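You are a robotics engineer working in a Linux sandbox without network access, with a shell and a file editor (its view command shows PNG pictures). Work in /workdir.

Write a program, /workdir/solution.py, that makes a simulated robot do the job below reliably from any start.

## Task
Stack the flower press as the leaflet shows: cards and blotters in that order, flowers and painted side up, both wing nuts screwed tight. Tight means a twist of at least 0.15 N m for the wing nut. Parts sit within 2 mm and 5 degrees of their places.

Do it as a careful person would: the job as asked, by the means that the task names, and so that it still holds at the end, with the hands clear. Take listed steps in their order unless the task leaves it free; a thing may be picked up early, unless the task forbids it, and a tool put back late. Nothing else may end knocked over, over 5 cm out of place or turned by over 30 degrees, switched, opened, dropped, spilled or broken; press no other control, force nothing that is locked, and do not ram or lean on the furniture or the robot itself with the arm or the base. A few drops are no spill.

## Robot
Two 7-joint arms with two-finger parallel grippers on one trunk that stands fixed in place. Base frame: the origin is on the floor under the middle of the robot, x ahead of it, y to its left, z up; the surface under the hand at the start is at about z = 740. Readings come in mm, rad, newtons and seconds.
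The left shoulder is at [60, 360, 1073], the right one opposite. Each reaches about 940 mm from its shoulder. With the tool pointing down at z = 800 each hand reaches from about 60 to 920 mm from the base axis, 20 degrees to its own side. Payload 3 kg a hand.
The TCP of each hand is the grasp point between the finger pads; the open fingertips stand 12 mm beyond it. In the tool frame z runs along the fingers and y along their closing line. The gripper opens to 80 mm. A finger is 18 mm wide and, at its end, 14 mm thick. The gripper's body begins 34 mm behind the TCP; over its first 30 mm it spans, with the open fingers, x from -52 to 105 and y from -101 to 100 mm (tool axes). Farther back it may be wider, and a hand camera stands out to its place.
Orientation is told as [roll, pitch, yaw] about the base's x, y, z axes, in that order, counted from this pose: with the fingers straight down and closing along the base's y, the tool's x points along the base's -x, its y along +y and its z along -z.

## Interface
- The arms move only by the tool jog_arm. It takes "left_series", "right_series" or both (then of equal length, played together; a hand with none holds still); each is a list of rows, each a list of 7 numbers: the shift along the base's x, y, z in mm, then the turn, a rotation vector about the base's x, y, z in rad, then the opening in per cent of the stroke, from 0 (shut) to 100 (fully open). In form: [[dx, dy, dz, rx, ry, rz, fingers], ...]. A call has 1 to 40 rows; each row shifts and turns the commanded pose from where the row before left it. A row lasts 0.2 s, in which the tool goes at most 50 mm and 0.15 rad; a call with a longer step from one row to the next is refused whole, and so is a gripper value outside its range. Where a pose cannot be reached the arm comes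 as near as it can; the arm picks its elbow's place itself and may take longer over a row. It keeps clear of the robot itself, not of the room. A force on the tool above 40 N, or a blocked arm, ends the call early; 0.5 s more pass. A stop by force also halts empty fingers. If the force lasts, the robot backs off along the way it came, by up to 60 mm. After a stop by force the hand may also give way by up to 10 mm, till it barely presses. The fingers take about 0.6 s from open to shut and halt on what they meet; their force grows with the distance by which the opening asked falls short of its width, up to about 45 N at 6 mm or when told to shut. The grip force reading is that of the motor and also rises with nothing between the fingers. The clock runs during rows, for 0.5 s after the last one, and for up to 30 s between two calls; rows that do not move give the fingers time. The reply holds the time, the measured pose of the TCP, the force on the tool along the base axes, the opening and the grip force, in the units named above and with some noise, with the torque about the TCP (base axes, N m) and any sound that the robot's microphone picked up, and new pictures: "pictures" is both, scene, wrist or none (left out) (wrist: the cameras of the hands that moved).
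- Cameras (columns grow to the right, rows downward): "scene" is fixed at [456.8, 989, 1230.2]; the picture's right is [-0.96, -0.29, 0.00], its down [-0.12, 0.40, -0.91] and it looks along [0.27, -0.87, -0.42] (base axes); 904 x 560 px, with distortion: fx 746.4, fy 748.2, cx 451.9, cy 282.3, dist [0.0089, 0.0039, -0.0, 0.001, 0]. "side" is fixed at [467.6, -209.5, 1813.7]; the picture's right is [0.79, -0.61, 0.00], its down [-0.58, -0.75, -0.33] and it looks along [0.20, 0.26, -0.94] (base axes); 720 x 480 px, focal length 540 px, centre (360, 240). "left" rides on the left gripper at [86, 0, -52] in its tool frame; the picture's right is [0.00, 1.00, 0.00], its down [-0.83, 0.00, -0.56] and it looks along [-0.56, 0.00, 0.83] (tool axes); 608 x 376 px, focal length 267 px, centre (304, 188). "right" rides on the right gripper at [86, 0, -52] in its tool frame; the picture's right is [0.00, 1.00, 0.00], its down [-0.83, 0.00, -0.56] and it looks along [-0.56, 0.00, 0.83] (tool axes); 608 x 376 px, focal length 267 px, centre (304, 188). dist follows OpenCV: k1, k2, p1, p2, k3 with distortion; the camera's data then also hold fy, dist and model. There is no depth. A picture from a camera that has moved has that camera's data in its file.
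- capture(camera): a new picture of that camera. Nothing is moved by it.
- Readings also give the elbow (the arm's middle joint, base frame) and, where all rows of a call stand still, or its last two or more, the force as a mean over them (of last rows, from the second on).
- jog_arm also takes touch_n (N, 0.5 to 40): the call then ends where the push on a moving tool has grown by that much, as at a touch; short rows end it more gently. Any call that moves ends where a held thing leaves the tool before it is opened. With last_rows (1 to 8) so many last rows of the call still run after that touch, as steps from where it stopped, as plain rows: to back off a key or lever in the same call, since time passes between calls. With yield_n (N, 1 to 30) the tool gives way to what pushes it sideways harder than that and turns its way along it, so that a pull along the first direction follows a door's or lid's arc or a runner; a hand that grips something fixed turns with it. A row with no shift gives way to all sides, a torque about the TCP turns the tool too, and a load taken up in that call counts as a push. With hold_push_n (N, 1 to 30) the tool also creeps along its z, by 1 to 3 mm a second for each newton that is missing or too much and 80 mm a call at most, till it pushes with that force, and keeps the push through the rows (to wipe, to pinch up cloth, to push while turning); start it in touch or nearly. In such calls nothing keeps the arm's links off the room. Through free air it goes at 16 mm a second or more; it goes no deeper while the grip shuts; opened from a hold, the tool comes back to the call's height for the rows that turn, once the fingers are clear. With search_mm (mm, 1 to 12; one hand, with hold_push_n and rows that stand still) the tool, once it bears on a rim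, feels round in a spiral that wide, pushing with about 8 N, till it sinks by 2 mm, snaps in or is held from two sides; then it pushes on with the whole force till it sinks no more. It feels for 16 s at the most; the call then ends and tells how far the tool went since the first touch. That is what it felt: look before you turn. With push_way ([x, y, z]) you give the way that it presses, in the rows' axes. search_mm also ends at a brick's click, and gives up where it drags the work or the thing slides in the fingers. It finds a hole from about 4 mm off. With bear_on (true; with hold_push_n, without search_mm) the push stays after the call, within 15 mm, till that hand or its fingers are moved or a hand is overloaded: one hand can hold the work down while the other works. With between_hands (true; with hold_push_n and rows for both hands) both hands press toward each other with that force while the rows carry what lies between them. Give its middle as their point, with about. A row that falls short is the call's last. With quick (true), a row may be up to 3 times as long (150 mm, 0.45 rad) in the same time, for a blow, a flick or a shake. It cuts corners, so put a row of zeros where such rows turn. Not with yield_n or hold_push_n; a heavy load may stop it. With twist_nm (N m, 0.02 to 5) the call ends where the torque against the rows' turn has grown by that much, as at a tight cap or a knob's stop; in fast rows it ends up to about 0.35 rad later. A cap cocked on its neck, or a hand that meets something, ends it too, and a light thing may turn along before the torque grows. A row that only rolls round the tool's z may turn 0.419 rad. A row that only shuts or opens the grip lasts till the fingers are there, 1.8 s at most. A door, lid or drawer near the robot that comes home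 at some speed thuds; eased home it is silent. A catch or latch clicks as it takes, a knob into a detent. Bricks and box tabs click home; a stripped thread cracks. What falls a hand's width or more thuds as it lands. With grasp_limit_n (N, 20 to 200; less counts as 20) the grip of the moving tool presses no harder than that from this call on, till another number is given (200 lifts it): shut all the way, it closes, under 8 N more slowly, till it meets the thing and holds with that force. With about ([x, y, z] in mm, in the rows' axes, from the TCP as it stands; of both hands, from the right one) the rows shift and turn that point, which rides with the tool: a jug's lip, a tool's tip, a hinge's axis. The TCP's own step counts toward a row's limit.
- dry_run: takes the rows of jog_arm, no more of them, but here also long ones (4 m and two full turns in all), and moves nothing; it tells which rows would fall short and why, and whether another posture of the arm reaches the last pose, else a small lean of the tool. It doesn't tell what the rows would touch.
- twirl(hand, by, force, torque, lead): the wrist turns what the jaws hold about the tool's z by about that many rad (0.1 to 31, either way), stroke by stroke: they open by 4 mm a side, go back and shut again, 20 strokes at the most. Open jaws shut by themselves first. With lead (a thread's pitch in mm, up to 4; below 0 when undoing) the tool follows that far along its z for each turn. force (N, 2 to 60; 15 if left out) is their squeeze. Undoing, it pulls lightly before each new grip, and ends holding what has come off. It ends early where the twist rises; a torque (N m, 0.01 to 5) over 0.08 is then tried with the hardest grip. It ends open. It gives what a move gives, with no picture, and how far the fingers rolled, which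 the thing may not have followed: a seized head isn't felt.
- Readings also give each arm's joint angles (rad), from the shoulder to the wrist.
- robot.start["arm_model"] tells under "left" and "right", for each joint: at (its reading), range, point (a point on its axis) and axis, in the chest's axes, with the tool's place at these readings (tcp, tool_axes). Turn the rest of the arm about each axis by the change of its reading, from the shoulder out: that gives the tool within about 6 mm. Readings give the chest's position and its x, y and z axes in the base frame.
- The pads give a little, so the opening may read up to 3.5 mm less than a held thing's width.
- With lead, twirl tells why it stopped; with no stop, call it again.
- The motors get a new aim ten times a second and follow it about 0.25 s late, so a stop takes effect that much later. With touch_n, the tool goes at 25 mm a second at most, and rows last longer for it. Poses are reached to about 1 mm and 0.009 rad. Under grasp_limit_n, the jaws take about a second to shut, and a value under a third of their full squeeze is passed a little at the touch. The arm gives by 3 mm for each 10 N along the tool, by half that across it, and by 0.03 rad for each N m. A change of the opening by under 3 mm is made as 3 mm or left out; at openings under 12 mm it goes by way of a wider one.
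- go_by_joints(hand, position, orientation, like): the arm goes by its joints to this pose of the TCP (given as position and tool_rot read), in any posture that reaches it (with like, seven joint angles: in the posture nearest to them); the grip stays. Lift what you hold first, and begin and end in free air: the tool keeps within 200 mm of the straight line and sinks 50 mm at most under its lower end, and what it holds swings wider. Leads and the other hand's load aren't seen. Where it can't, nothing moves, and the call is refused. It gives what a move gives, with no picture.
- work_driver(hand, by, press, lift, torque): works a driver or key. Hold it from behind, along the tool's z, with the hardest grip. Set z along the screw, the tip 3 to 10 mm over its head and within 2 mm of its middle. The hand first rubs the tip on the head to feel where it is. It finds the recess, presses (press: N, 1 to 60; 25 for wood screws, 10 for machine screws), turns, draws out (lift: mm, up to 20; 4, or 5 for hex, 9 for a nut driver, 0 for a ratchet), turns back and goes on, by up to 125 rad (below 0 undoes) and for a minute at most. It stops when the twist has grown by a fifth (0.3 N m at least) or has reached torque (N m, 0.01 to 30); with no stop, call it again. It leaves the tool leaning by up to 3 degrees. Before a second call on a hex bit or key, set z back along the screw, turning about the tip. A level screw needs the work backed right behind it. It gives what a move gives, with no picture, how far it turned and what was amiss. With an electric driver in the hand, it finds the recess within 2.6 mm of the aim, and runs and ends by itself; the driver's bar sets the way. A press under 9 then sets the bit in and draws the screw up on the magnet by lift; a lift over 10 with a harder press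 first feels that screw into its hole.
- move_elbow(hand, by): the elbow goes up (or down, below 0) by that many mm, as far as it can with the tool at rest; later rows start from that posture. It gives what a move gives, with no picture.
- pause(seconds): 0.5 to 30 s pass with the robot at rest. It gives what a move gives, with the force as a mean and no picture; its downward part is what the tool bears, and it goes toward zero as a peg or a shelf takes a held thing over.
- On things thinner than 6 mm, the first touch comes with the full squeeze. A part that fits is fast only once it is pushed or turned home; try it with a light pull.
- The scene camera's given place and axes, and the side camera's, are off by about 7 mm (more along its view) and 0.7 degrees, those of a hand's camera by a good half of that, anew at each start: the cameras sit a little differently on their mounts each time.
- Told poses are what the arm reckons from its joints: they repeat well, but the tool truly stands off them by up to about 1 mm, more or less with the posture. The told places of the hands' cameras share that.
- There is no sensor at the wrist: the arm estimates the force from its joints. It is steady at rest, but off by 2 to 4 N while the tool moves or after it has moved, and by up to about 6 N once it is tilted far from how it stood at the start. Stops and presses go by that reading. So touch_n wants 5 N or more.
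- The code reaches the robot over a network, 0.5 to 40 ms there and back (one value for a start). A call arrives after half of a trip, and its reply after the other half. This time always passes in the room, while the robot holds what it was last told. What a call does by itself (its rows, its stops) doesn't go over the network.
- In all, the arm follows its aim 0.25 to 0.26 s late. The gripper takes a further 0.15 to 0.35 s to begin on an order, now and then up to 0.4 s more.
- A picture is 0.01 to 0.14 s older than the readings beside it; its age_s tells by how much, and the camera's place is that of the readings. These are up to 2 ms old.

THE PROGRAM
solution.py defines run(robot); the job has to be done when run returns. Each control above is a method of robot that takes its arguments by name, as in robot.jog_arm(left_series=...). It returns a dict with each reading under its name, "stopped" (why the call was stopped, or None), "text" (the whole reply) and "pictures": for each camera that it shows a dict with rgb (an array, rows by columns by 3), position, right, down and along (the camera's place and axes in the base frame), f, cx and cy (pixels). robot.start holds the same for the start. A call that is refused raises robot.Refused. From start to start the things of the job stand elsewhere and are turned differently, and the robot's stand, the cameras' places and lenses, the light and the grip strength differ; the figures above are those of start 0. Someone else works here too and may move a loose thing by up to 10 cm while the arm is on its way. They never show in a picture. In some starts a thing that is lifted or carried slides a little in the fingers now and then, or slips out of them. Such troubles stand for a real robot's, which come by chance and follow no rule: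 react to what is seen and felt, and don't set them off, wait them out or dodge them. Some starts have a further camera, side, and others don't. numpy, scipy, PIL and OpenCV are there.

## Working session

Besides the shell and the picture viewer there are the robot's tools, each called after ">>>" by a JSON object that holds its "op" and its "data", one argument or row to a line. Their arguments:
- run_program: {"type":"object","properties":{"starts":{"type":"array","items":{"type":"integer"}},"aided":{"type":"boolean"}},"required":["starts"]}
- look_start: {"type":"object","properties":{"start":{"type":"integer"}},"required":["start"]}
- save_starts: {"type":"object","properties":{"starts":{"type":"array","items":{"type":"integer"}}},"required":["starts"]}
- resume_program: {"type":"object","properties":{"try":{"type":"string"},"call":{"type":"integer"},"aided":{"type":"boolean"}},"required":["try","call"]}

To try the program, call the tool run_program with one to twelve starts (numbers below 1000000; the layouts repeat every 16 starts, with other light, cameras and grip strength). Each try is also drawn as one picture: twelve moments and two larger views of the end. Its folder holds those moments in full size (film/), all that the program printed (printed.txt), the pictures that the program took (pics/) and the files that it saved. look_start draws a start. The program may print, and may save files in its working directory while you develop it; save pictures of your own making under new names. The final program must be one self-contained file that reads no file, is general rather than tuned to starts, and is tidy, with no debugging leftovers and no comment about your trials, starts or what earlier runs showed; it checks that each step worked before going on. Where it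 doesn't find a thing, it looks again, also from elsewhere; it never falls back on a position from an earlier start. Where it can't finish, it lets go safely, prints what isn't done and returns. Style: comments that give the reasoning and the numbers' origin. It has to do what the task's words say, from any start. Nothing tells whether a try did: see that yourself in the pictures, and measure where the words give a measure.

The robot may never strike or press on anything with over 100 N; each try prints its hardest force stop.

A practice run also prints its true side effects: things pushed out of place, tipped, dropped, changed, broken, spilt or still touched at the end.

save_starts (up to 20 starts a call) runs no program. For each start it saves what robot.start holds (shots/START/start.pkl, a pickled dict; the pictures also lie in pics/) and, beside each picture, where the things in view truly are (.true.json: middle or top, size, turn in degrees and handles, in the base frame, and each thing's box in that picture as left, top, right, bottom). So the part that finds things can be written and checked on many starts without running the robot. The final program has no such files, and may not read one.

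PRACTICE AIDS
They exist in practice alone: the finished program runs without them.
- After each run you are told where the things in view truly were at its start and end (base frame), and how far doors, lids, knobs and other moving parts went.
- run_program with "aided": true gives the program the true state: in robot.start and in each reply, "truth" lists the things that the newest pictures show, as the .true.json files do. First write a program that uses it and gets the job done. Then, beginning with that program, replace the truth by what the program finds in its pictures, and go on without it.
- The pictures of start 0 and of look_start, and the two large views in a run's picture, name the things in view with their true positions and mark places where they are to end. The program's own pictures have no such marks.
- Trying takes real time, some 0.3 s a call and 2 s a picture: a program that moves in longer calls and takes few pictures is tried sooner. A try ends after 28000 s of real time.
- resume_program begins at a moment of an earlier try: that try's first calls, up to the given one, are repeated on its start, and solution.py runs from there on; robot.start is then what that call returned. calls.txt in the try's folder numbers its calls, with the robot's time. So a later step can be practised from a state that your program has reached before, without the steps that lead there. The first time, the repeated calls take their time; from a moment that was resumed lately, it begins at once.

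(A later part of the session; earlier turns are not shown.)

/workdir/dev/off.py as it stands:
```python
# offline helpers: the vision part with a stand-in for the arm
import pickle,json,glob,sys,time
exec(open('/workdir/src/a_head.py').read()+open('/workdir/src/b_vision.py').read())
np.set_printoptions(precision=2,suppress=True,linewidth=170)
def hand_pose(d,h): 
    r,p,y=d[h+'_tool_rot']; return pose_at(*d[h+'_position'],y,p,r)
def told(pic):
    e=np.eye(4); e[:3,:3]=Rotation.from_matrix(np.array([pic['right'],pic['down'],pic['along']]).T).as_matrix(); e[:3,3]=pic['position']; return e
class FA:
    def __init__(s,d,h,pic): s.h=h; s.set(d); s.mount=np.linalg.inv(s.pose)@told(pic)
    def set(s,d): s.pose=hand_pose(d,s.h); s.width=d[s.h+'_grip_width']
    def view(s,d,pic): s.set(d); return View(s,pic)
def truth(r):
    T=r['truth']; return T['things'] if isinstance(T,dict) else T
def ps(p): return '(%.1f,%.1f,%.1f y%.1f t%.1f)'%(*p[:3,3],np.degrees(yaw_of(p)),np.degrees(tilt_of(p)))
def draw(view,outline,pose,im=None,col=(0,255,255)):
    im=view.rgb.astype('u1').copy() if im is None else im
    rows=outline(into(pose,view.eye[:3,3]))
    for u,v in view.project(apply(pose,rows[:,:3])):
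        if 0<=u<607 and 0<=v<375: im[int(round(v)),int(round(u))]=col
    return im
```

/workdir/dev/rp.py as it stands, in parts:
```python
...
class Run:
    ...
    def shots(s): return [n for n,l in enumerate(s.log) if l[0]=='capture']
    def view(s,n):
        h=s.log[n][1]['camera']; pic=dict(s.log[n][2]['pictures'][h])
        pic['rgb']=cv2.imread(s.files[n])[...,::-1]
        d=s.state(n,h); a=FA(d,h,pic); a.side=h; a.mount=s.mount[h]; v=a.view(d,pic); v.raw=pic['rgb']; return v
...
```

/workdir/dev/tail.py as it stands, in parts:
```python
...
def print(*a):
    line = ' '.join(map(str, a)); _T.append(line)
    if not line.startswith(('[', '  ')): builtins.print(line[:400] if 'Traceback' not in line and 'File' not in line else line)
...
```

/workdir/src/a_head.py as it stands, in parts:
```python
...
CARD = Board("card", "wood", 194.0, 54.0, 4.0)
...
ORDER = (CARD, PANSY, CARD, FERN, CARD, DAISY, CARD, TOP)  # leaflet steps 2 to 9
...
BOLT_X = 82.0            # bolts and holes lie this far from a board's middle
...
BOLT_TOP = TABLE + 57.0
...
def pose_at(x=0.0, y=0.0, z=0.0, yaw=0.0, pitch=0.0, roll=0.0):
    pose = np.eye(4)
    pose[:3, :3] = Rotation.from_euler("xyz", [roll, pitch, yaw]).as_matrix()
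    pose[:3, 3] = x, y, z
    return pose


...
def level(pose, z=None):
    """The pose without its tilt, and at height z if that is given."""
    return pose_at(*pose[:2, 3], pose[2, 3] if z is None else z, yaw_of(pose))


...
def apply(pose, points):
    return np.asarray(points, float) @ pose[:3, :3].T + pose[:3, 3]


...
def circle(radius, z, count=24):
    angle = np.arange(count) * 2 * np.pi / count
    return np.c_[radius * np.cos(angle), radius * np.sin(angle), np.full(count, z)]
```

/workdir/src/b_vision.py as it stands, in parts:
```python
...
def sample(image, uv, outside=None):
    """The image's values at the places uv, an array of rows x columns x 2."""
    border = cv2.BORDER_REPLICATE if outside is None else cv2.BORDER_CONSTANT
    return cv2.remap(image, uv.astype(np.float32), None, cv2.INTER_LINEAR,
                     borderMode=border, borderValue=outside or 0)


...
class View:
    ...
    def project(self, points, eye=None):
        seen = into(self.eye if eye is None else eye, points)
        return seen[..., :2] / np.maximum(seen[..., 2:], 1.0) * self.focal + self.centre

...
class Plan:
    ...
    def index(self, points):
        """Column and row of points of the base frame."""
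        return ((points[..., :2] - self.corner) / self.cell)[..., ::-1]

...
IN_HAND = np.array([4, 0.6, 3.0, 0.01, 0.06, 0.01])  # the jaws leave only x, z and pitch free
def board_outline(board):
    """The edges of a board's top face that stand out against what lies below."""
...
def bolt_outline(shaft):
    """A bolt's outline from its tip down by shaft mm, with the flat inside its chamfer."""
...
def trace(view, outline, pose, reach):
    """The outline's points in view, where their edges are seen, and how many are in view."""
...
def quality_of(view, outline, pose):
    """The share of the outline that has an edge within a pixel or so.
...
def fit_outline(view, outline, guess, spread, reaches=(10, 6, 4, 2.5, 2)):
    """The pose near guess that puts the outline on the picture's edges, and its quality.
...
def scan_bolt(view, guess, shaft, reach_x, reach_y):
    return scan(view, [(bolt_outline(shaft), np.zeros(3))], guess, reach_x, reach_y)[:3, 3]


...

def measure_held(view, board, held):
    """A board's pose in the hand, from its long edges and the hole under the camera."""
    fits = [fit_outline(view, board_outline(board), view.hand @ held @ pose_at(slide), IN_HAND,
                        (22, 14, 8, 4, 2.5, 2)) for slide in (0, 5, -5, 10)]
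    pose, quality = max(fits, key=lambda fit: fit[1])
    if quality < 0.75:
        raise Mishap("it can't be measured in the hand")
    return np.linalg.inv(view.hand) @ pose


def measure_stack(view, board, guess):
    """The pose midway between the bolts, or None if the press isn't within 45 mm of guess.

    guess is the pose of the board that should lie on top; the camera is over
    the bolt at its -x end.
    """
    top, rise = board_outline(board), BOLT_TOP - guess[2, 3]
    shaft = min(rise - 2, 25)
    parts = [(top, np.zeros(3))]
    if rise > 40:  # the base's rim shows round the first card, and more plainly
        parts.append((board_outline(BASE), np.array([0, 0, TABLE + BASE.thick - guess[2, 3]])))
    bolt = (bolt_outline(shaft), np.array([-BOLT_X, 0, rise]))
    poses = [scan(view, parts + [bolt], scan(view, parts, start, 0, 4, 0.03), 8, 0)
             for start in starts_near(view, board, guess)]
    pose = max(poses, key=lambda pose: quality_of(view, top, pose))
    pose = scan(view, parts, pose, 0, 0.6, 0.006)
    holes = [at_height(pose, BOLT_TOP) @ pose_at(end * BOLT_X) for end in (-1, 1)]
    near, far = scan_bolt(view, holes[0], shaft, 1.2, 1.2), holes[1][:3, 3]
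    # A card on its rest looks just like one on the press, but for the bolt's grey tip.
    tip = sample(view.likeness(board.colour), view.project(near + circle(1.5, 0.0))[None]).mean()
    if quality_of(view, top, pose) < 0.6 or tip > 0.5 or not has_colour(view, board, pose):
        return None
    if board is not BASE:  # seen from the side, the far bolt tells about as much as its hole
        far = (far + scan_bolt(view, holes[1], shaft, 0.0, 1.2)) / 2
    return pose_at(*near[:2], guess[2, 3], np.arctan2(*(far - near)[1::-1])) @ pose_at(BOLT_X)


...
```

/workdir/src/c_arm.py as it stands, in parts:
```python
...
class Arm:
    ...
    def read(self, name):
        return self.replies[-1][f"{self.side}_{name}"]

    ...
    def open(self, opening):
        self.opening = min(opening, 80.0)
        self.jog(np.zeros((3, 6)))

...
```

View /workdir/runs/017_start21/film.png

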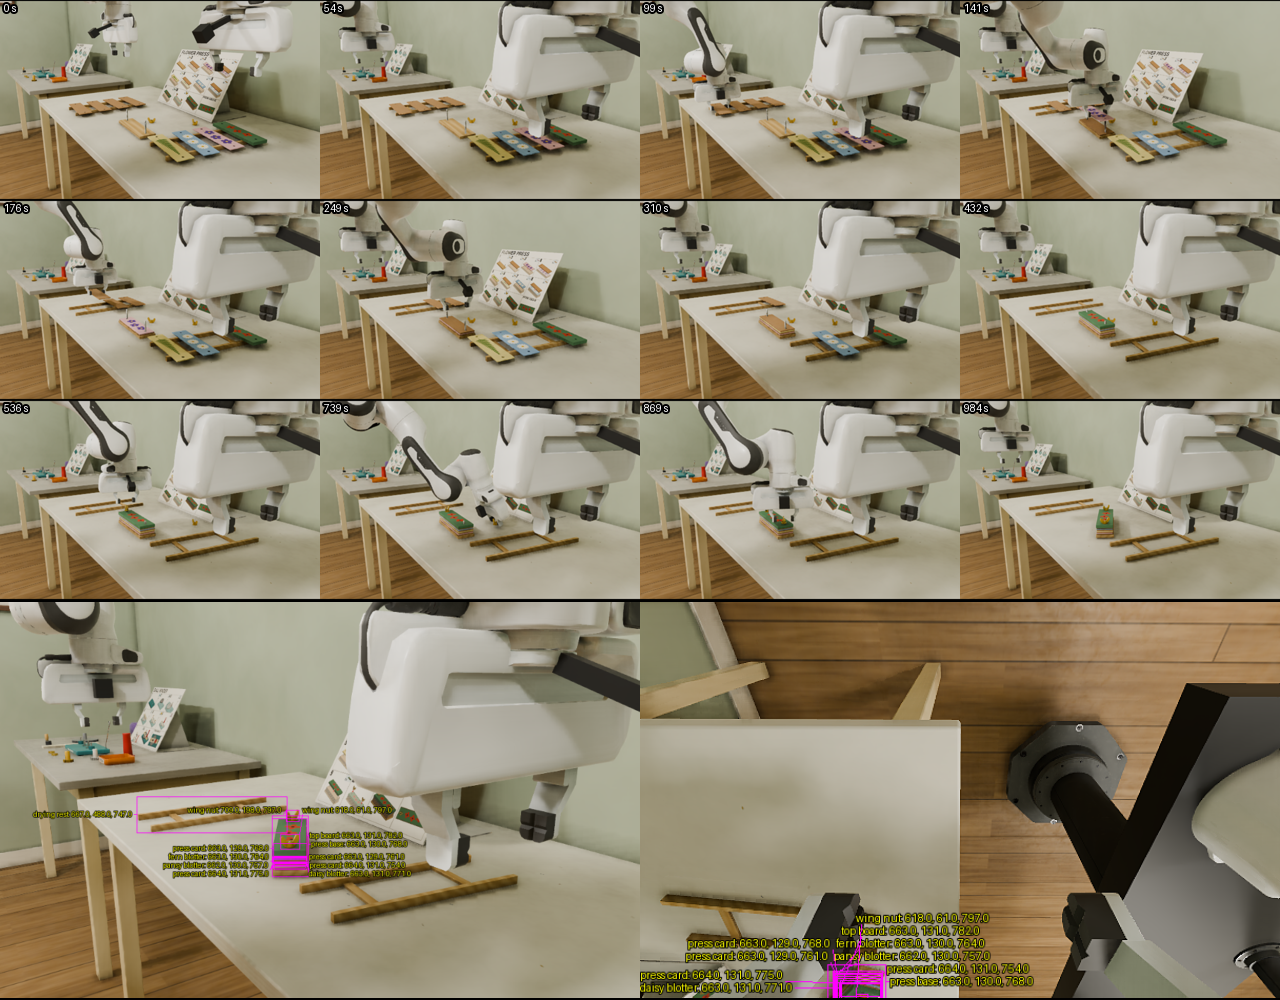

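```bash
cd /workdir && for s in 4 19 23; do echo == $s; grep "stroke 1[1-9]\|choose_site\|top board (\|nut try\|fetch\|nut in hand" runs/017_start$s/trace.txt | grep -v measure_board| cut -c1-150; done; python3 - <<'E'
import pickle,numpy as np
L=pickle.load(open('/workdir/runs/017_start21/log.pkl','rb'))
def show(n):
    name,kw,r=L[n]
    if name!='jog_arm': print(n,name); return
    h='left' if 'left_series' in kw else 'right'; s=np.array(kw[h+'_series'])
    print(n,h[0],len(s),s[:,:6].sum(0).round(2)[[0,1,2,5]],s[-1,6].round(),{k:v for k,v in kw.items() if 'series' not in k},r[h+'_position'],'yaw',r[h+'_tool_rot'][2],'F',r[h+'_contact_force'],'tw',r[h+'_wrist_torque'][2],'w',r[h+'_grip_width'],(r['stopped'] or '')[:20])
for n in range(len(L)-30,len(L)-2): show(n)
print(L[-6][2]['text'][:900])
E
```

```text
== 4
[35 t85] choose_site (643.0,121.1,797.0 y111.7 t0.0)
[48 t104] choose_site (637.7,132.6,797.0 y112.2 t0.0)
[63 t126] choose_site False
[279 t450] measure_stack right top board (636.6,131.7,786.4 y112.3 t0.0)
[282 t457] measure_stack left top board (637.0,132.4,786.4 y-67.6 t0.0)
[299 t485] fetch_nut (573.8,-32.8,740.0 y-171.8 t0.0)
[318 t520] fetch_nut (781.5,139.3,740.0 y-126.5 t0.0)
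  nut in hand (0.0,0.0,-17.1 y0.5 t0.7) (-0.0,-0.0,-17.4 y-8.5 t10.8) (0.0,-0.0,-17.3 y-8.9 t10.1) top q0.90 hole [ 1.1 -1.7  0. ] tip [ 0.1 -0.9  0. 
  nut try 0 0 sunk 4.3
  stroke 11.99 twist -0.04 [606.9 209.2 802.7] 
  stroke 12.22 twist 0.04 [605.3 209.8 802.9] stopped in row 12 (left hand): the torque grew by the amount
  stroke 12.35 twist -0.02 [606.9 209.5 802.8] stopped in row 11 (left hand): the torque grew by the amount
[444 t764] measure_stack left top board (642.3,134.6,786.4 y-64.9 t0.0)
  nut in hand (-0.0,0.0,-16.7 y-1.8 t2.9) (0.0,-0.0,-17.3 y-5.7 t12.0) (-0.0,0.0,-17.6 y-3.9 t14.9) top q0.93 hole [1.1 1.5 0. ] tip [0.1 0.8 0. ]
  nut try 0 0 sunk 4.0
  stroke 11.94 twist -0.08 [679.8  61.  803. ] 
  stroke 12.23 twist -0.04 [682.1  62.2 803.8] stopped in row 14 (right hand): the torque grew by the amoun
  stroke 12.40 twist 0.13 [679.7  64.8 802.2] stopped in row 13 (right hand): the torque grew by the amoun
== 19
[37 t88] choose_site (645.7,120.3,797.0 y10.5 t0.0)
[52 t108] choose_site False
[228 t384] measure_stack right top board (644.7,119.2,786.4 y10.6 t0.0)
[231 t392] measure_stack left top board (644.6,119.3,786.4 y10.3 t0.0)
  nut in hand (0.0,0.0,-5.9 y0.3 t29.7) (-6.1,-0.0,-16.6 y-5.6 t25.3) (-5.3,-0.7,-27.6 y-5.2 t5.5) top q0.89 hole [2.  1.6 0. ] tip [1.1 0.6 0. ]
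  nut try 0 0 sunk 3.6
  stroke 11.95 twist 0.17 [733.6 138.1 803.1] 
  stroke 12.60 twist 0.14 [733.5 136.6 802.5] stopped in row 27 (left hand): the torque grew by the amount
  stroke 12.72 twist 0.03 [732.1 134.3 802.4] stopped in row 10 (left hand): the torque grew by the amount
[364 t645] measure_stack left top board (679.7,192.8,786.4 y-50.9 t0.0)
  nut in hand (0.0,0.0,-17.6 y2.5 t2.1) (-0.0,0.0,-17.6 y63.0 t4.7) (0.0,0.0,-17.0 y60.4 t2.9) top q0.82 hole [ 0.1 -0.3  0. ] tip [ 0.8 -0.3  0. ]
  nut try 0 0 sunk 4.2
  stroke 11.00 twist -0.04 [628.5 255.6 803.4] 
  stroke 12.00 twist -0.01 [629.2 255.8 803.1] 
  stroke 12.29 twist -0.01 [630.2 255.5 802.3] stopped in row 15 (left hand): the torque grew by the amount
  stroke 12.31 twist 0.00 [628.7 256.8 803.6] stopped in row 5 (left hand): the torque grew by the amount 
== 23
[33 t81] choose_site (577.1,193.2,797.0 y6.1 t0.0)
[48 t101] choose_site False
[235 t391] measure_stack right top board (575.8,194.8,786.4 y6.5 t0.0)
[238 t400] measure_stack left top board (576.1,193.6,786.4 y6.8 t0.0)
[255 t424] fetch_nut (763.5,242.6,740.0 y26.4 t0.0)
  nut in hand (0.0,-0.0,-16.3 y0.3 t1.1) (-0.0,-0.0,-17.3 y-1.0 t16.6) (-0.2,0.0,-18.0 y-1.4 t15.5) top q0.91 hole [1.3 1.1 0. ] tip [1.6 0.1 0. ]
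  nut try 0 0 sunk 1.0
  nut try 1.4 0 sunk 1.0
  nut try -1.4 0 sunk 5.0
  stroke 11.00 twist -0.01 [660.6 202.7 803.5] 
  stroke 11.99 twist -0.08 [663.  203.2 802.6] 
  stroke 12.33 twist -0.15 [661.4 202.5 802.8] stopped in row 16 (left hand): the torque grew by the amount
  stroke 12.47 twist 0.23 [663.1 202.6 802.5] stopped in row 11 (left hand): the torque grew by the amount
[384 t673] measure_stack left top board (584.1,221.8,786.4 y-13.4 t0.0)
  nut in hand (0.0,0.0,-17.1 y-0.0 t4.1) (0.1,0.0,-19.2 y14.4 t16.3) (0.1,-0.0,-19.1 y14.4 t12.3) top q0.96 hole [1.  0.9 0. ] tip [ 1.1 -0.1  0. ]
  nut try 0 0 sunk 4.4
  stroke 11.99 twist 0.02 [506.4 240.5 802.6] 
  stroke 12.31 twist 0.01 [506.3 240.9 802.9] stopped in row 15 (left hand): the torque grew by the amount
  stroke 12.39 twist 0.19 [505.8 241.3 803.5] stopped in row 8 (left hand): the torque grew by the amount 
541 l 2 [0.52 0.91 0.   0.  ] 60.0 {} [615.0, 61.6, 804.3] yaw 1.084 F [-1.5, -0.7, -0.4] tw -0.22 w 48.3 
542 l 3 [0. 0. 0. 0.] 0.0 {'grasp_limit_n': 200} [615.0, 61.5, 804.3] yaw 1.084 F [-1.2, -1.5, -0.2] tw -0.22 w 11.3 
543 l 39 [ 0.    0.    0.   -3.14] 0.0 {'hold_push_n': 26, 'twist_nm': 0.4} [615.1, 59.2, 803.2] yaw -2.049 F [-9.3, 0.9, 26.5] tw -0.17 w 11.3 
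544 l 3 [0. 0. 0. 0.] 60.0 {} [614.8, 59.2, 803.3] yaw -2.049 F [-1.6, 0.3, 0.7] tw -0.03 w 48.3 
545 l 1 [ 0.   0.  11.4  0. ] 60.0 {} [615.3, 62.1, 801.6] yaw -2.049 F [-1.2, -0.2, 0.1] tw 0.05 w 48.3 
546 l 11 [0.   0.   0.   3.14] 60.0 {} [615.0, 62.2, 802.1] yaw 1.1 F [-1.6, -0.5, 1.7] tw -0.11 w 48.3 
547 l 2 [-0.18 -0.69  1.8  -0.01] 60.0 {} [615.0, 62.2, 803.9] yaw 1.086 F [-0.1, -0.6, 0.2] tw -0.22 w 48.3 
548 l 2 [-0.18 -0.69  0.    0.01] 60.0 {} [614.5, 61.2, 803.7] yaw 1.086 F [-0.7, -0.4, 0.1] tw -0.16 w 48.3 
549 l 3 [0. 0. 0. 0.] 0.0 {'grasp_limit_n': 200} [614.2, 60.4, 803.7] yaw 1.091 F [-1.7, -0.5, 1.5] tw -0.07 w 11.3 
550 l 39 [ 0.    0.    0.   -3.14] 0.0 {'hold_push_n': 26, 'twist_nm': 0.4} [615.4, 59.5, 802.6] yaw -2.046 F [-6.9, -0.1, 24.2] tw -0.03 w 11.0 
551 l 3 [0. 0. 0. 0.] 60.0 {} [615.9, 59.0, 802.1] yaw -2.047 F [-0.8, 0.7, -0.2] tw -0.21 w 48.1 
552 l 1 [ 0.   0.  11.4  0. ] 60.0 {} [614.6, 60.9, 801.1] yaw -2.047 F [-1.0, -1.0, 0.6] tw -0.07 w 48.1 
553 l 11 [0.   0.   0.   3.14] 60.0 {} [614.5, 61.5, 801.8] yaw 1.098 F [-1.6, -1.0, -0.1] tw -0.02 w 48.1 
554 l 2 [ 0.32  0.01  1.6  -0.  ] 60.0 {} [614.6, 60.8, 803.0] yaw 1.089 F [-1.3, -1.4, 1.8] tw -0.13 w 48.1 
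555 l 2 [0.22 0.71 0.4  0.01] 60.0 {} [615.2, 61.7, 802.9] yaw 1.089 F [-1.2, -0.8, -0.4] tw -0.15 w 48.1 
556 l 3 [0. 0. 0. 0.] 0.0 {'grasp_limit_n': 200} [615.1, 61.6, 803.4] yaw 1.096 F [-0.9, -1.6, -0.1] tw -0.04 w 11.0 
557 l 39 [ 0.    0.    0.   -3.14] 0.0 {'hold_push_n': 26, 'twist_nm': 0.4} [619.4, 62.4, 802.8] yaw -0.208 F [-2.4, 0.8, 1.9] tw -0.04 w 10.8 stopped in row 18 (l
558 l 3 [0. 0. 0. 0.] 60.0 {} [619.7, 62.5, 802.4] yaw -0.208 F [-0.7, 0.5, 0.7] tw -0.09 w 47.8 
559 l 1 [ 0.   0.  11.4  0. ] 60.0 {} [619.4, 62.8, 812.9] yaw -0.208 F [-0.8, -1.7, 0.1] tw -0.1 w 47.8 
560 l 1 [0. 0. 0. 0.] 60.0 {} [619.5, 62.6, 813.4] yaw -0.208 F [-0.7, -1.8, 0.3] tw -0.1 w 47.8 
561 l 2 [ -4.68  -1.09 -10.     0.  ] 60.0 {} [614.4, 60.9, 803.7] yaw -0.208 F [-0.3, -0.2, -0.4] tw -0.09 w 47.8 
562 l 2 [ 0.42  0.61 -0.3  -0.  ] 60.0 {} [615.4, 62.0, 803.9] yaw -0.208 F [-0.4, -0.1, -0.5] tw -0.04 w 47.8 
563 l 2 [-0.58 -0.49 -0.5  -0.  ] 60.0 {} [614.5, 60.8, 803.0] yaw -0.208 F [0.8, -0.9, -0.1] tw -0.18 w 47.8 
564 l 2 [ 0.32  0.71  0.4  -0.  ] 60.0 {} [615.4, 62.0, 803.0] yaw -0.209 F [0.3, -0.3, -0.1] tw -0.3 w 47.8 
565 l 3 [0. 0. 0. 0.] 0.0 {'grasp_limit_n': 200} [615.3, 62.2, 803.0] yaw -0.204 F [-0.4, 0.2, 1.1] tw -0.01 w 10.8 
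566 l 14 [ 0.   0.   0.  -0.7] 0.0 {'hold_push_n': 26, 'twist_nm': 0.4} [617.1, 61.9, 802.7] yaw -0.546 F [-3.5, -0.8, 2.7] tw 0.14 w 11.0 stopped in row 9 (le
567 l 3 [0. 0. 0. 0.] 60.0 {} [618.1, 62.5, 802.2] yaw -0.555 F [-1.8, -0.1, 0.0] tw -0.18 w 48.1 
568 l 1 [ 0.   0.  11.4  0. ] 60.0 {} [617.8, 62.6, 813.0] yaw -0.553 F [-1.7, 0.8, -0.2] tw -0.3 w 48.1 
time_s: 974.3
left_position: [615.3, 62.2, 803.0]
left_tool_rot: [0.0, 0.002, -0.204]
left_contact_force: [-0.4, 0.2, 1.1]
left_mean force: [-0.19, -0.1, 0.7]
left_wrist_torque: [0.32, -0.14, -0.01]
left_grip_width: 10.8
left_grasp_force: 26.2
left_joint angles: [0.37, 0.644, 0.126, 1.89, -0.129, 0.616, 0.37]
left_elbow: [293.8, 258.1, 1277.2]
right_position: [430.5, -479.4, 980.6]
right_tool_rot: [0.005, 0.003, 1.576]
right_contact_force: [0.1, 0.1, -0.6]
right_mean force: [0.13, 0.13, -0.64]
right_wrist_torque: [-0.09, -0.06, -0.19]
right_grip_width: 69.7
right_grasp_force: 0.1
right_joint angles: [0.464, -0.478, -0.798, 2.674, -0.452, 0.873, -1.546]
right_elbow: [2.0, -455.2, 1380.0]
left joints allow a turn about the tool's z of: [4.538, -2.269]
chest position: [-0.1, -0.1, 1072.9]
chest axes: [[1.0, 0.0, 0.0], [0.0, 1.0, 0.0], [0.0, 0.0, 1.0]]
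```

```bash
cd /workdir/dev && cat > t_held.py <<'E'
from rp import *
R=Run('017_start21'); ims=[]
for n in R.shots():
    if 84<n<135 and R.view(n).opening<58:
        v=R.view(n); held=pose_at(97+v.arm.mount[0,3]+0,0,-3)
        fits=[fit_outline(v,board_outline(CARD),v.hand@held@pose_at(s),IN_HAND,(22,14,8,4,2.5,2)) for s in(0,5,-5,10)]
        print(n,[(ps(np.linalg.inv(v.hand)@p),round(q,2)) for p,q in fits])
        p=max(fits,key=lambda f:f[1])[0]
        ims.append(draw(v,board_outline(CARD),p,v.raw.copy()))
cv2.imwrite('/tmp/a.png',np.vstack([np.hstack(ims[:2]),np.hstack(ims[2:4])])[...,::-1])
E
python3 t_held.py
```

```text
91 [('(10.8,0.0,-6.9 y0.1 t2.3)', np.float64(0.94)), ('(17.1,2.7,-1.6 y2.2 t2.2)', np.float64(0.58)), ('(17.0,0.0,-7.1 y0.1 t2.2)', np.float64(0.8)), ('(17.1,2.8,-1.3 y2.2 t2.3)', np.float64(0.61))]
109 [('(11.1,-0.0,-7.6 y0.2 t2.4)', np.float64(0.97)), ('(17.7,2.9,-2.4 y2.1 t2.1)', np.float64(0.54)), ('(4.6,2.1,-2.9 y2.4 t2.6)', np.float64(0.44)), ('(17.9,2.8,-2.3 y2.3 t2.4)', np.float64(0.56))]
127 [('(10.6,-0.1,-2.9 y0.1 t0.3)', np.float64(0.98)), ('(16.5,1.8,0.2 y1.2 t2.8)', np.float64(0.47)), ('(10.6,-0.1,-2.9 y0.1 t0.3)', np.float64(0.98)), ('(16.5,1.8,0.3 y1.2 t2.6)', np.float64(0.46))]
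133 [('(10.4,-0.0,-2.8 y0.2 t0.1)', np.float64(0.89)), ('(10.4,-0.1,-2.8 y0.2 t0.3)', np.float64(0.87)), ('(5.6,-0.0,-2.8 y0.2 t0.1)', np.float64(0.7)), ('(18.3,0.2,-2.8 y0.2 t1.0)', np.float64(0.78))]
```

View /tmp/a.png

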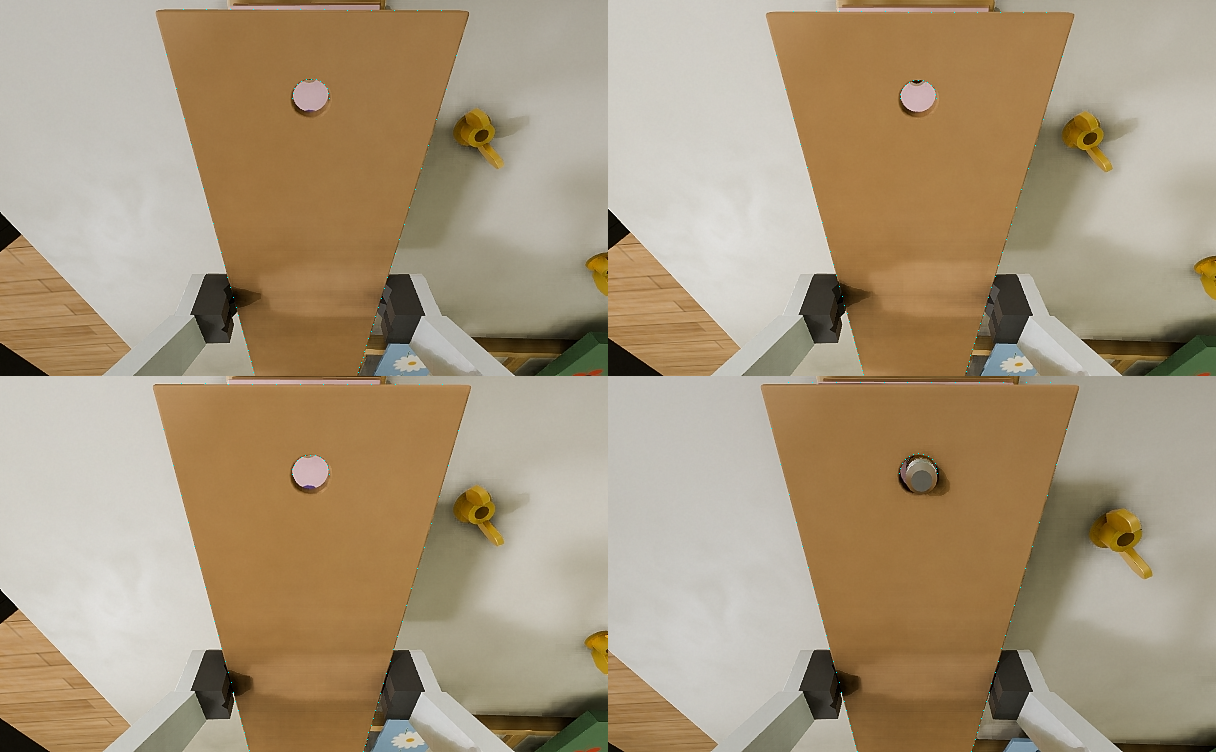

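```bash
cd /workdir && python3 - <<'E'
exec(open('/workdir/dev/ed.py').read()) if 0 else None
open('/workdir/dev/ed.py','w').write('''
def sub(f,a,b,n=1):
    s=open(f).read(); assert s.count(a)>=1,(f,a); assert n==0 or s.count(a)==n,(f,a,s.count(a)); open(f,'w').write(s.replace(a,b))
def between(f,a,b,new):
    s=open(f).read(); i=s.index(a); j=s.index(b,i); open(f,'w').write(s[:i]+new+s[j:])
H,V,A,J,N,T=['/workdir/'+f for f in ('src/a_head.py','src/b_vision.py','src/c_arm.py','src/d_job.py','src/e_nuts.py','dev/tail.py')]
''')
exec(open('/workdir/dev/ed.py').read())
between(V,'def measure_held(','def measure_stack','''def measure_held(view, board, held):
    """A board's pose in the hand, from its long edges and the hole under the camera; or None."""
    outline, best, least = board_outline(board), None, 0.72
    for x, z in ((0, 0), (0, -4), (5, -2), (-5, -2), (10, -4), (-10, -4), (0, 4)):  # it may have slid
        # The stack's edges run close beside the board's, so at first it is kept between the jaws.
        pose, _ = fit_outline(view, outline, view.hand @ held @ pose_at(x, z=z), IN_HAND * (1, 0, 1, 0, 1, 0),
                              (22, 14, 8, 4))
        pose, quality = fit_outline(view, outline, pose, IN_HAND, (3, 2, 2))
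        if quality > least:
            best, least = np.linalg.inv(view.hand) @ pose, quality
        if quality > 0.92:
            break
    return best


''')
E
cd dev; cat > t_held.py <<'E'
from rp import *
import re
for name in ['017_start21','017_start4','017_start19','017_start23','015_start12']:
  R=Run(name); tr=open(R.dir+'/trace.txt').read(); out=[]
  for n in R.shots():
    v=R.view(n)
    if not 52<v.opening<57.5: continue
    m=re.findall(r'\[(\d+) t\d+\] measure_board (.*?) \(',tr); b=[x[1] for x in m if int(x[0])<n][-1]
    board=[x for x in ORDER if x.name==b][0]
    held=pose_at(97+v.arm.mount[0,3],0,board.thick-7); t=time.time()
    p=measure_held(v,board,held); t=time.time()-t
    if p is None: print(name,n,b,None); continue
    q=quality_of(v,board_outline(board),v.hand@p); P=v.hand@p
    g=level(P@pose_at(-BOLT_X),BOLT_TOP); tip=pose_at(*scan_bolt(v,g,2,1.0,1.0))
    tone=sample(v.tone,v.project(apply(tip,circle(1.2,0.)))[None])[0].mean(0)
    print(name[4:],n,b[:5],ps(p),'q%.2f'%q,'%.1fs'%t,'z%.0f'%P[2,3],'bolt %.2f'%quality_of(v,bolt_outline(2),tip),tone)
E
python3 t_held.py
```

```text
start21 46 card (10.8,-0.1,-3.6 y-0.2 t0.5) q0.96 0.0s z818 bolt 0.30 [ 0.28  0.47 -0.63]
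start21 52 card (10.8,-0.3,-3.6 y-0.1 t1.1) q0.91 0.2s z793 bolt 0.81 [ 0.02  0.1  -0.8 ]
start21 68 pansy (14.1,-0.6,-4.7 y-0.1 t0.3) q0.93 0.1s z817 bolt 0.19 [ 0.27  0.07 -0.6 ]
start21 74 pansy (14.1,-0.1,-5.1 y0.0 t1.5) q0.96 0.0s z792 bolt 0.81 [ 0.02  0.14 -0.93]
start21 91 card (10.8,-0.0,-6.9 y0.1 t2.3) q0.94 0.0s z815 bolt 0.21 [ 0.27  0.47 -0.51]
start21 109 card (11.1,-0.0,-7.7 y0.2 t2.4) q0.97 0.0s z814 bolt 0.34 [ 0.29  0.5  -0.69]
start21 127 card (10.6,-0.1,-2.9 y0.1 t0.3) q0.98 0.0s z818 bolt 0.15 [ 0.27  0.48 -0.52]
start21 133 card (10.4,-0.1,-2.8 y0.2 t0.3) q0.87 0.2s z794 bolt 0.75 [ 0.02  0.1  -0.76]
start21 149 fern  (13.6,-0.5,-5.0 y0.0 t0.1) q0.96 0.0s z817 bolt 0.30 [ 0.12  0.77 -0.88]
start21 155 fern  (13.6,-0.2,-5.4 y0.1 t0.5) q0.98 0.0s z791 bolt 0.70 [ 0.03  0.14 -0.93]
start21 171 card (11.0,-0.0,-2.8 y0.1 t0.6) q0.96 0.0s z820 bolt 0.11 [ 0.27  0.48 -0.51]
start21 177 card (10.8,0.0,-2.7 y0.1 t0.4) q0.94 0.0s z794 bolt 0.79 [ 0.02  0.1  -0.79]
start21 195 daisy (14.1,-0.7,-4.1 y-0.1 t0.2) q1.00 0.0s z818 bolt 0.38 [-0.17 -0.06 -1.02]
start21 201 daisy (14.1,0.1,-3.9 y-0.1 t2.8) q0.88 0.2s z792 bolt 0.85 [ 0.03  0.13 -0.9 ]
start21 217 card (10.5,-0.0,-3.2 y-0.1 t0.4) q0.98 0.0s z819 bolt 0.25 [ 0.27  0.47 -0.5 ]
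start21 223 card (10.3,0.1,-3.3 y-0.1 t0.4) q0.87 0.2s z793 bolt 0.64 [ 0.02  0.1  -0.79]
start21 253 top b (14.1,-0.4,3.4 y-0.0 t0.5) q0.97 0.0s z825 bolt 0.00 [-0.38  0.47 -0.95]
start21 259 top b (15.4,-0.1,3.5 y-0.0 t1.4) q0.87 0.2s z799 bolt 1.00 [ 0.02  0.11 -0.87]
start4 73 card (18.5,-0.1,-3.3 y0.1 t0.6) q0.92 0.0s z819 bolt 0.25 [ 0.23  0.33 -0.36]
start4 79 card (18.5,-0.1,-3.3 y0.1 t0.7) q0.87 0.2s z793 bolt 0.72 [ 0.07  0.09 -0.6 ]
start4 98 pansy (12.2,0.1,-4.4 y-0.1 t4.8) q0.94 0.0s z818 bolt 0.15 [ 0.24 -0.04 -0.3 ]
start4 116 pansy (12.5,0.2,-4.6 y-0.0 t0.1) q1.00 0.0s z818 bolt 0.45 [ 0.28  0.07 -1.04]
start4 122 pansy (12.5,0.7,-4.6 y0.0 t2.1) q0.92 0.2s z791 bolt 0.75 [ 0.02  0.07 -0.74]
start4 138 card (18.8,-0.2,-5.0 y0.3 t1.7) q0.95 0.0s z817 bolt 0.15 [ 0.23  0.31 -0.34]
start4 144 card (18.8,-0.0,-5.1 y0.3 t1.7) q0.98 0.0s z793 bolt 0.64 [ 0.02  0.03 -0.64]
start4 163 fern  (12.5,0.2,-4.1 y-0.0 t2.1) q0.97 0.0s z818 bolt 0.13 [ 0.08  0.54 -0.13]
start4 167 fern  (12.5,0.4,-3.9 y-0.1 t3.2) q0.98 0.0s z792 bolt 0.70 [ 0.02  0.06 -0.74]
start4 183 card (17.3,-0.2,-3.2 y-0.1 t0.6) q0.98 0.0s z819 bolt 0.32 [ 0.26  0.43 -0.75]
start4 189 card (17.3,-0.2,-3.3 y-0.1 t0.9) q0.89 0.2s z793 bolt 0.62 [ 0.02  0.05 -0.66]
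start4 205 daisy (11.9,0.2,-4.1 y-0.1 t0.2) q1.00 0.0s z818 bolt 0.38 [-0.25 -0.18 -0.61]
start4 211 daisy (11.9,0.3,-4.1 y-0.1 t0.7) q0.97 0.0s z792 bolt 0.85 [ 0.02  0.05 -0.74]
start4 236 card (17.8,-0.3,-2.7 y-0.0 t0.4) q0.96 0.0s z820 bolt 0.26 [ 0.24  0.36 -0.63]
start4 242 card (17.4,-0.3,-2.8 y0.0 t0.7) q0.91 0.5s z792 bolt 0.74 [ 0.01  0.04 -0.65]
start4 268 top b (12.2,0.0,3.2 y0.0 t0.4) q0.95 0.1s z825 bolt 0.13 [-0.39  0.4  -0.79]
start4 274 top b (14.0,0.2,3.3 y0.0 t0.4) q0.84 0.4s z799 bolt 0.58 [-0.02  0.03 -0.65]
start19 65 card (8.9,0.4,-2.5 y-0.2 t0.9) q0.92 0.5s z820 bolt 0.17 [ 0.24  0.38 -0.35]
start19 71 card (9.0,0.0,-2.6 y-0.2 t0.9) q0.87 0.4s z792 bolt 0.62 [ 0.08  0.13 -0.76]
start19 87 pansy (12.1,0.2,-4.5 y-0.0 t0.3) q0.93 0.1s z817 bolt 0.62 [ 0.2   0.12 -0.78]
start19 93 pansy (12.7,-0.4,-4.6 y-0.1 t2.1) q0.97 0.1s z791 bolt 0.77 [ 0.03  0.07 -0.77]
start19 110 card (9.0,0.2,-3.5 y-0.4 t0.3) q0.94 0.1s z820 bolt 0.19 [ 0.24  0.37 -0.34]
start19 116 card (9.0,-0.1,-3.5 y-0.4 t0.9) q0.96 0.1s z793 bolt 0.49 [ 0.14  0.17 -0.67]
start19 132 fern  (13.0,0.1,-5.0 y-0.2 t0.3) q0.98 0.1s z818 bolt 0.43 [ 0.12  0.62 -0.69]
start19 135 fern  (13.0,-0.0,-8.1 y0.1 t2.4) q0.98 0.1s z789 bolt 0.85 [ 0.02  0.08 -0.77]
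start19 151 card (8.6,0.3,-2.8 y-0.1 t0.6) q0.96 0.1s z819 bolt 0.17 [ 0.24  0.37 -0.34]
start19 157 card (8.6,-0.3,-2.8 y-0.2 t2.6) q0.90 0.5s z793 bolt 0.55 [ 0.02  0.05 -0.77]
start19 173 daisy (13.4,0.1,-5.3 y-0.1 t0.3) q1.00 0.1s z817 bolt 0.38 [-0.22 -0.12 -1.14]
start19 179 daisy (13.4,-0.2,-5.4 y-0.1 t1.3) q0.94 0.1s z792 bolt 0.85 [ 0.02  0.07 -0.75]
start19 195 card (8.5,0.2,-3.8 y-0.1 t2.5) q0.84 0.4s z819 bolt 0.19 [ 0.24  0.36 -0.31]
start19 201 card (8.6,-0.4,-3.8 y-0.1 t3.0) q0.82 0.5s z792 bolt 0.53 [ 0.03  0.08 -0.56]
start19 217 top b (12.5,0.2,2.3 y0.5 t0.5) q0.97 0.1s z823 bolt 0.15 [-0.39  0.4  -0.85]
start19 223 top b (12.5,0.3,2.3 y0.5 t0.5) q0.91 0.5s z798 bolt 0.66 [ 0.02  0.06 -0.78]
start23 58 card (7.8,0.3,-10.8 y0.1 t2.9) q0.96 0.1s z811 bolt 0.17 [ 0.26  0.51 -1.16]
start23 64 card (7.7,0.3,-10.7 y0.1 t2.7) q0.99 0.1s z800 bolt 0.81 [ 0.07  0.11 -0.91]
start23 66 card (7.7,0.3,-10.7 y0.1 t2.7) q0.96 0.1s z809 bolt 0.43 [ 0.26  0.52 -0.97]
start23 72 card (8.2,0.5,-10.8 y0.2 t3.3) q0.95 0.1s z793 bolt 0.77 [ 0.13  0.2  -0.73]
start23 89 pansy (13.1,0.6,-3.7 y-0.1 t0.6) q0.98 0.1s z818 bolt 0.11 [ 0.21  0.15 -0.37]
start23 95 pansy (13.2,0.4,-3.8 y-0.1 t1.3) q0.91 0.5s z793 bolt 0.77 [ 0.03  0.07 -0.78]
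start23 111 card (7.9,0.1,-3.6 y0.1 t0.6) q0.98 0.1s z818 bolt 0.55 [ 0.24  0.27 -0.73]
start23 117 card (7.9,0.5,-3.7 y0.2 t0.6) q0.92 0.1s z793 bolt 0.62 [ 0.07  0.11 -0.57]
start23 133 fern  (13.3,0.6,-4.2 y-0.1 t0.9) q0.96 0.1s z817 bolt 0.28 [ 0.12  0.62 -1.01]
start23 139 fern  (13.2,0.5,-4.2 y-0.1 t0.7) q0.98 0.1s z793 bolt 0.77 [ 0.04  0.06 -0.77]
start23 155 card (8.1,0.3,-3.3 y0.1 t1.2) q0.94 0.1s z818 bolt 0.51 [ 0.2   0.42 -0.61]
start23 158 card (8.3,-0.2,-3.3 y0.1 t1.3) q0.97 0.1s z793 bolt 0.66 [ 0.08  0.12 -0.71]
start23 176 daisy (12.9,0.5,-4.6 y-0.3 t0.1) q0.98 0.1s z817 bolt 0.49 [-0.15 -0.09 -1.11]
start23 182 daisy (12.9,0.3,-4.6 y-0.3 t1.2) q0.95 0.1s z792 bolt 0.85 [ 0.04  0.08 -0.85]
start23 200 card (8.3,0.1,-3.8 y-0.1 t0.3) q0.98 0.1s z819 bolt 0.58 [ 0.18  0.29 -0.89]
start23 206 card (7.9,0.1,-3.7 y-0.1 t0.0) q0.94 0.1s z793 bolt 0.70 [ 0.1   0.16 -0.7 ]
start23 224 top b (13.6,0.5,3.4 y-0.0 t0.4) q0.95 0.1s z825 bolt 0.19 [-0.38  0.36 -0.64]
start23 230 top b (15.4,0.2,3.4 y-0.0 t0.9) q0.86 0.5s z799 bolt 0.72 [ 0.03  0.06 -0.82]
start12 57 card (13.5,0.2,-2.5 y-0.1 t1.1) q0.98 0.1s z819 bolt 0.17 [ 0.24  0.37 -0.28]
start12 63 card (13.5,0.0,-2.5 y-0.1 t1.2) q0.98 0.1s z793 bolt 0.58 [ 0.2   0.42 -0.82]
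start12 79 pansy (7.9,0.4,-3.9 y-0.2 t0.3) q0.96 0.1s z818 bolt 0.25 [ 0.17 -0.04 -0.26]
start12 82 pansy (7.9,0.0,-3.9 y-0.1 t1.7) q0.85 0.4s z793 bolt 0.66 [ 0.03  0.1  -0.82]
start12 98 card (13.9,0.2,-3.3 y-0.0 t0.7) q0.98 0.1s z818 bolt 0.58 [ 0.28  0.47 -0.94]
start12 104 card (13.9,0.1,-3.3 y-0.0 t0.6) q0.91 0.5s z794 bolt 0.64 [ 0.12  0.21 -0.59]
start12 137 fern  (8.5,0.5,-3.8 y-0.1 t0.0) q0.98 0.1s z817 bolt 0.30 [ 0.1   0.52 -0.74]
start12 143 fern  (8.5,0.3,-3.8 y-0.1 t0.9) q0.92 0.1s z791 bolt 0.77 [ 0.03  0.09 -0.77]
start12 160 card (13.9,0.2,-2.5 y-0.2 t0.5) q0.96 0.1s z819 bolt 0.25 [ 0.24  0.39 -0.31]
start12 166 card (13.8,0.1,-2.4 y-0.2 t0.2) q0.91 0.5s z793 bolt 0.57 [ 0.08  0.15 -0.64]
start12 184 daisy (7.2,0.5,-10.4 y-0.2 t1.7) q0.97 0.1s z811 bolt 0.64 [-0.07  0.03 -1.23]
start12 190 daisy (7.2,-0.0,-10.3 y-0.2 t3.2) q0.95 0.1s z792 bolt 0.70 [ 0.03  0.09 -0.79]
start12 213 card (13.7,0.1,-3.8 y0.2 t0.5) q0.96 0.1s z818 bolt 0.49 [ 0.24  0.4  -1.08]
start12 219 card (13.8,0.1,-3.8 y0.2 t0.5) q0.95 0.1s z792 bolt 0.62 [ 0.07  0.14 -0.6 ]
start12 242 top b (13.6,0.1,2.1 y-0.1 t0.4) q0.94 0.1s z825 bolt 0.25 [-0.35  0.36 -0.35]
start12 248 top b (13.8,0.2,2.1 y-0.1 t0.5) q0.94 0.1s z799 bolt 0.89 [ 0.03  0.1  -0.72]
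```

```bash
cd /workdir/dev && cat > t_moved.py <<'E'
import pickle,glob,sys,numpy as np
for d in sorted(glob.glob('/workdir/runs/%s_start*'%sys.argv[1])):
    try: L=pickle.load(open(d+'/log.pkl','rb'))
    except: continue
    first=None; out=[]
    for n,(name,kw,r) in enumerate(L):
        T=r.get('truth')
        if not T: continue
        T=T['things'] if isinstance(T,dict) else T
        if first is None: first=T; seen=[(t['name'],t['centre']) for t in T]
        for t in T:
            if not any(a==t['name'] and np.hypot(b[0]-t['centre'][0],b[1]-t['centre'][1])<8 for a,b in seen):
                seen.append((t['name'],t['centre']))
                if t['centre'][2]<770 and ('base' in t['name'] or 'nut' in t['name'] or 'rest' in t['name'] or abs(t['foot_top_z'][0]-754)<1): out.append('%d %s %s'%(n,t['name'],t['centre']))
    print(d[-12:],out)
E
python3 t_moved.py 01[57]
```

```text
s/015_start0 ['185 press card [817.0, 427.0, 756.0]', '317 press base [658.0, 145.0, 769.0]', '330 press base [681.0, 201.0, 768.0]', '463 press base [682.0, 164.0, 768.0]', '467 press base [679.0, 156.0, 768.0]', '506 press base [712.0, 106.0, 768.0]', '520 press base [735.0, 91.0, 769.0]', '538 press base [728.0, 98.0, 768.0]']
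/015_start12 ['1 drying rest [652.0, 596.0, 747.0]', '120 fern blotter [509.0, 1.0, 755.0]', '232 top board [741.0, 16.0, 759.0]', '269 wing nut [694.0, 257.0, 750.0]', '287 wing nut [708.0, 287.0, 755.0]']
s/015_start3 []
s/015_start4 ['206 press card [819.0, 399.0, 756.0]']
s/015_start5 []
s/015_start7 []
/017_start19 ['322 press base [648.0, 129.0, 768.0]', '338 press base [646.0, 137.0, 768.0]', '339 press base [652.0, 151.0, 768.0]', '348 press base [665.0, 177.0, 768.0]', '355 press base [681.0, 192.0, 769.0]']
/017_start21 ['242 top board [783.0, -109.0, 759.0]', '290 wing nut [763.0, 176.0, 754.0]', '439 wing nut [780.0, 101.0, 755.0]', '557 press base [651.0, 137.0, 768.0]', '566 press base [663.0, 130.0, 768.0]']
/017_start23 ['362 press base [580.0, 201.0, 768.0]', '375 press base [585.0, 221.0, 769.0]']
s/017_start4 ['226 press card [822.0, 392.0, 757.0]', '258 top board [807.0, -190.0, 759.0]', '295 wing nut [572.0, -33.0, 755.0]', '566 press base [651.0, 141.0, 768.0]']
```

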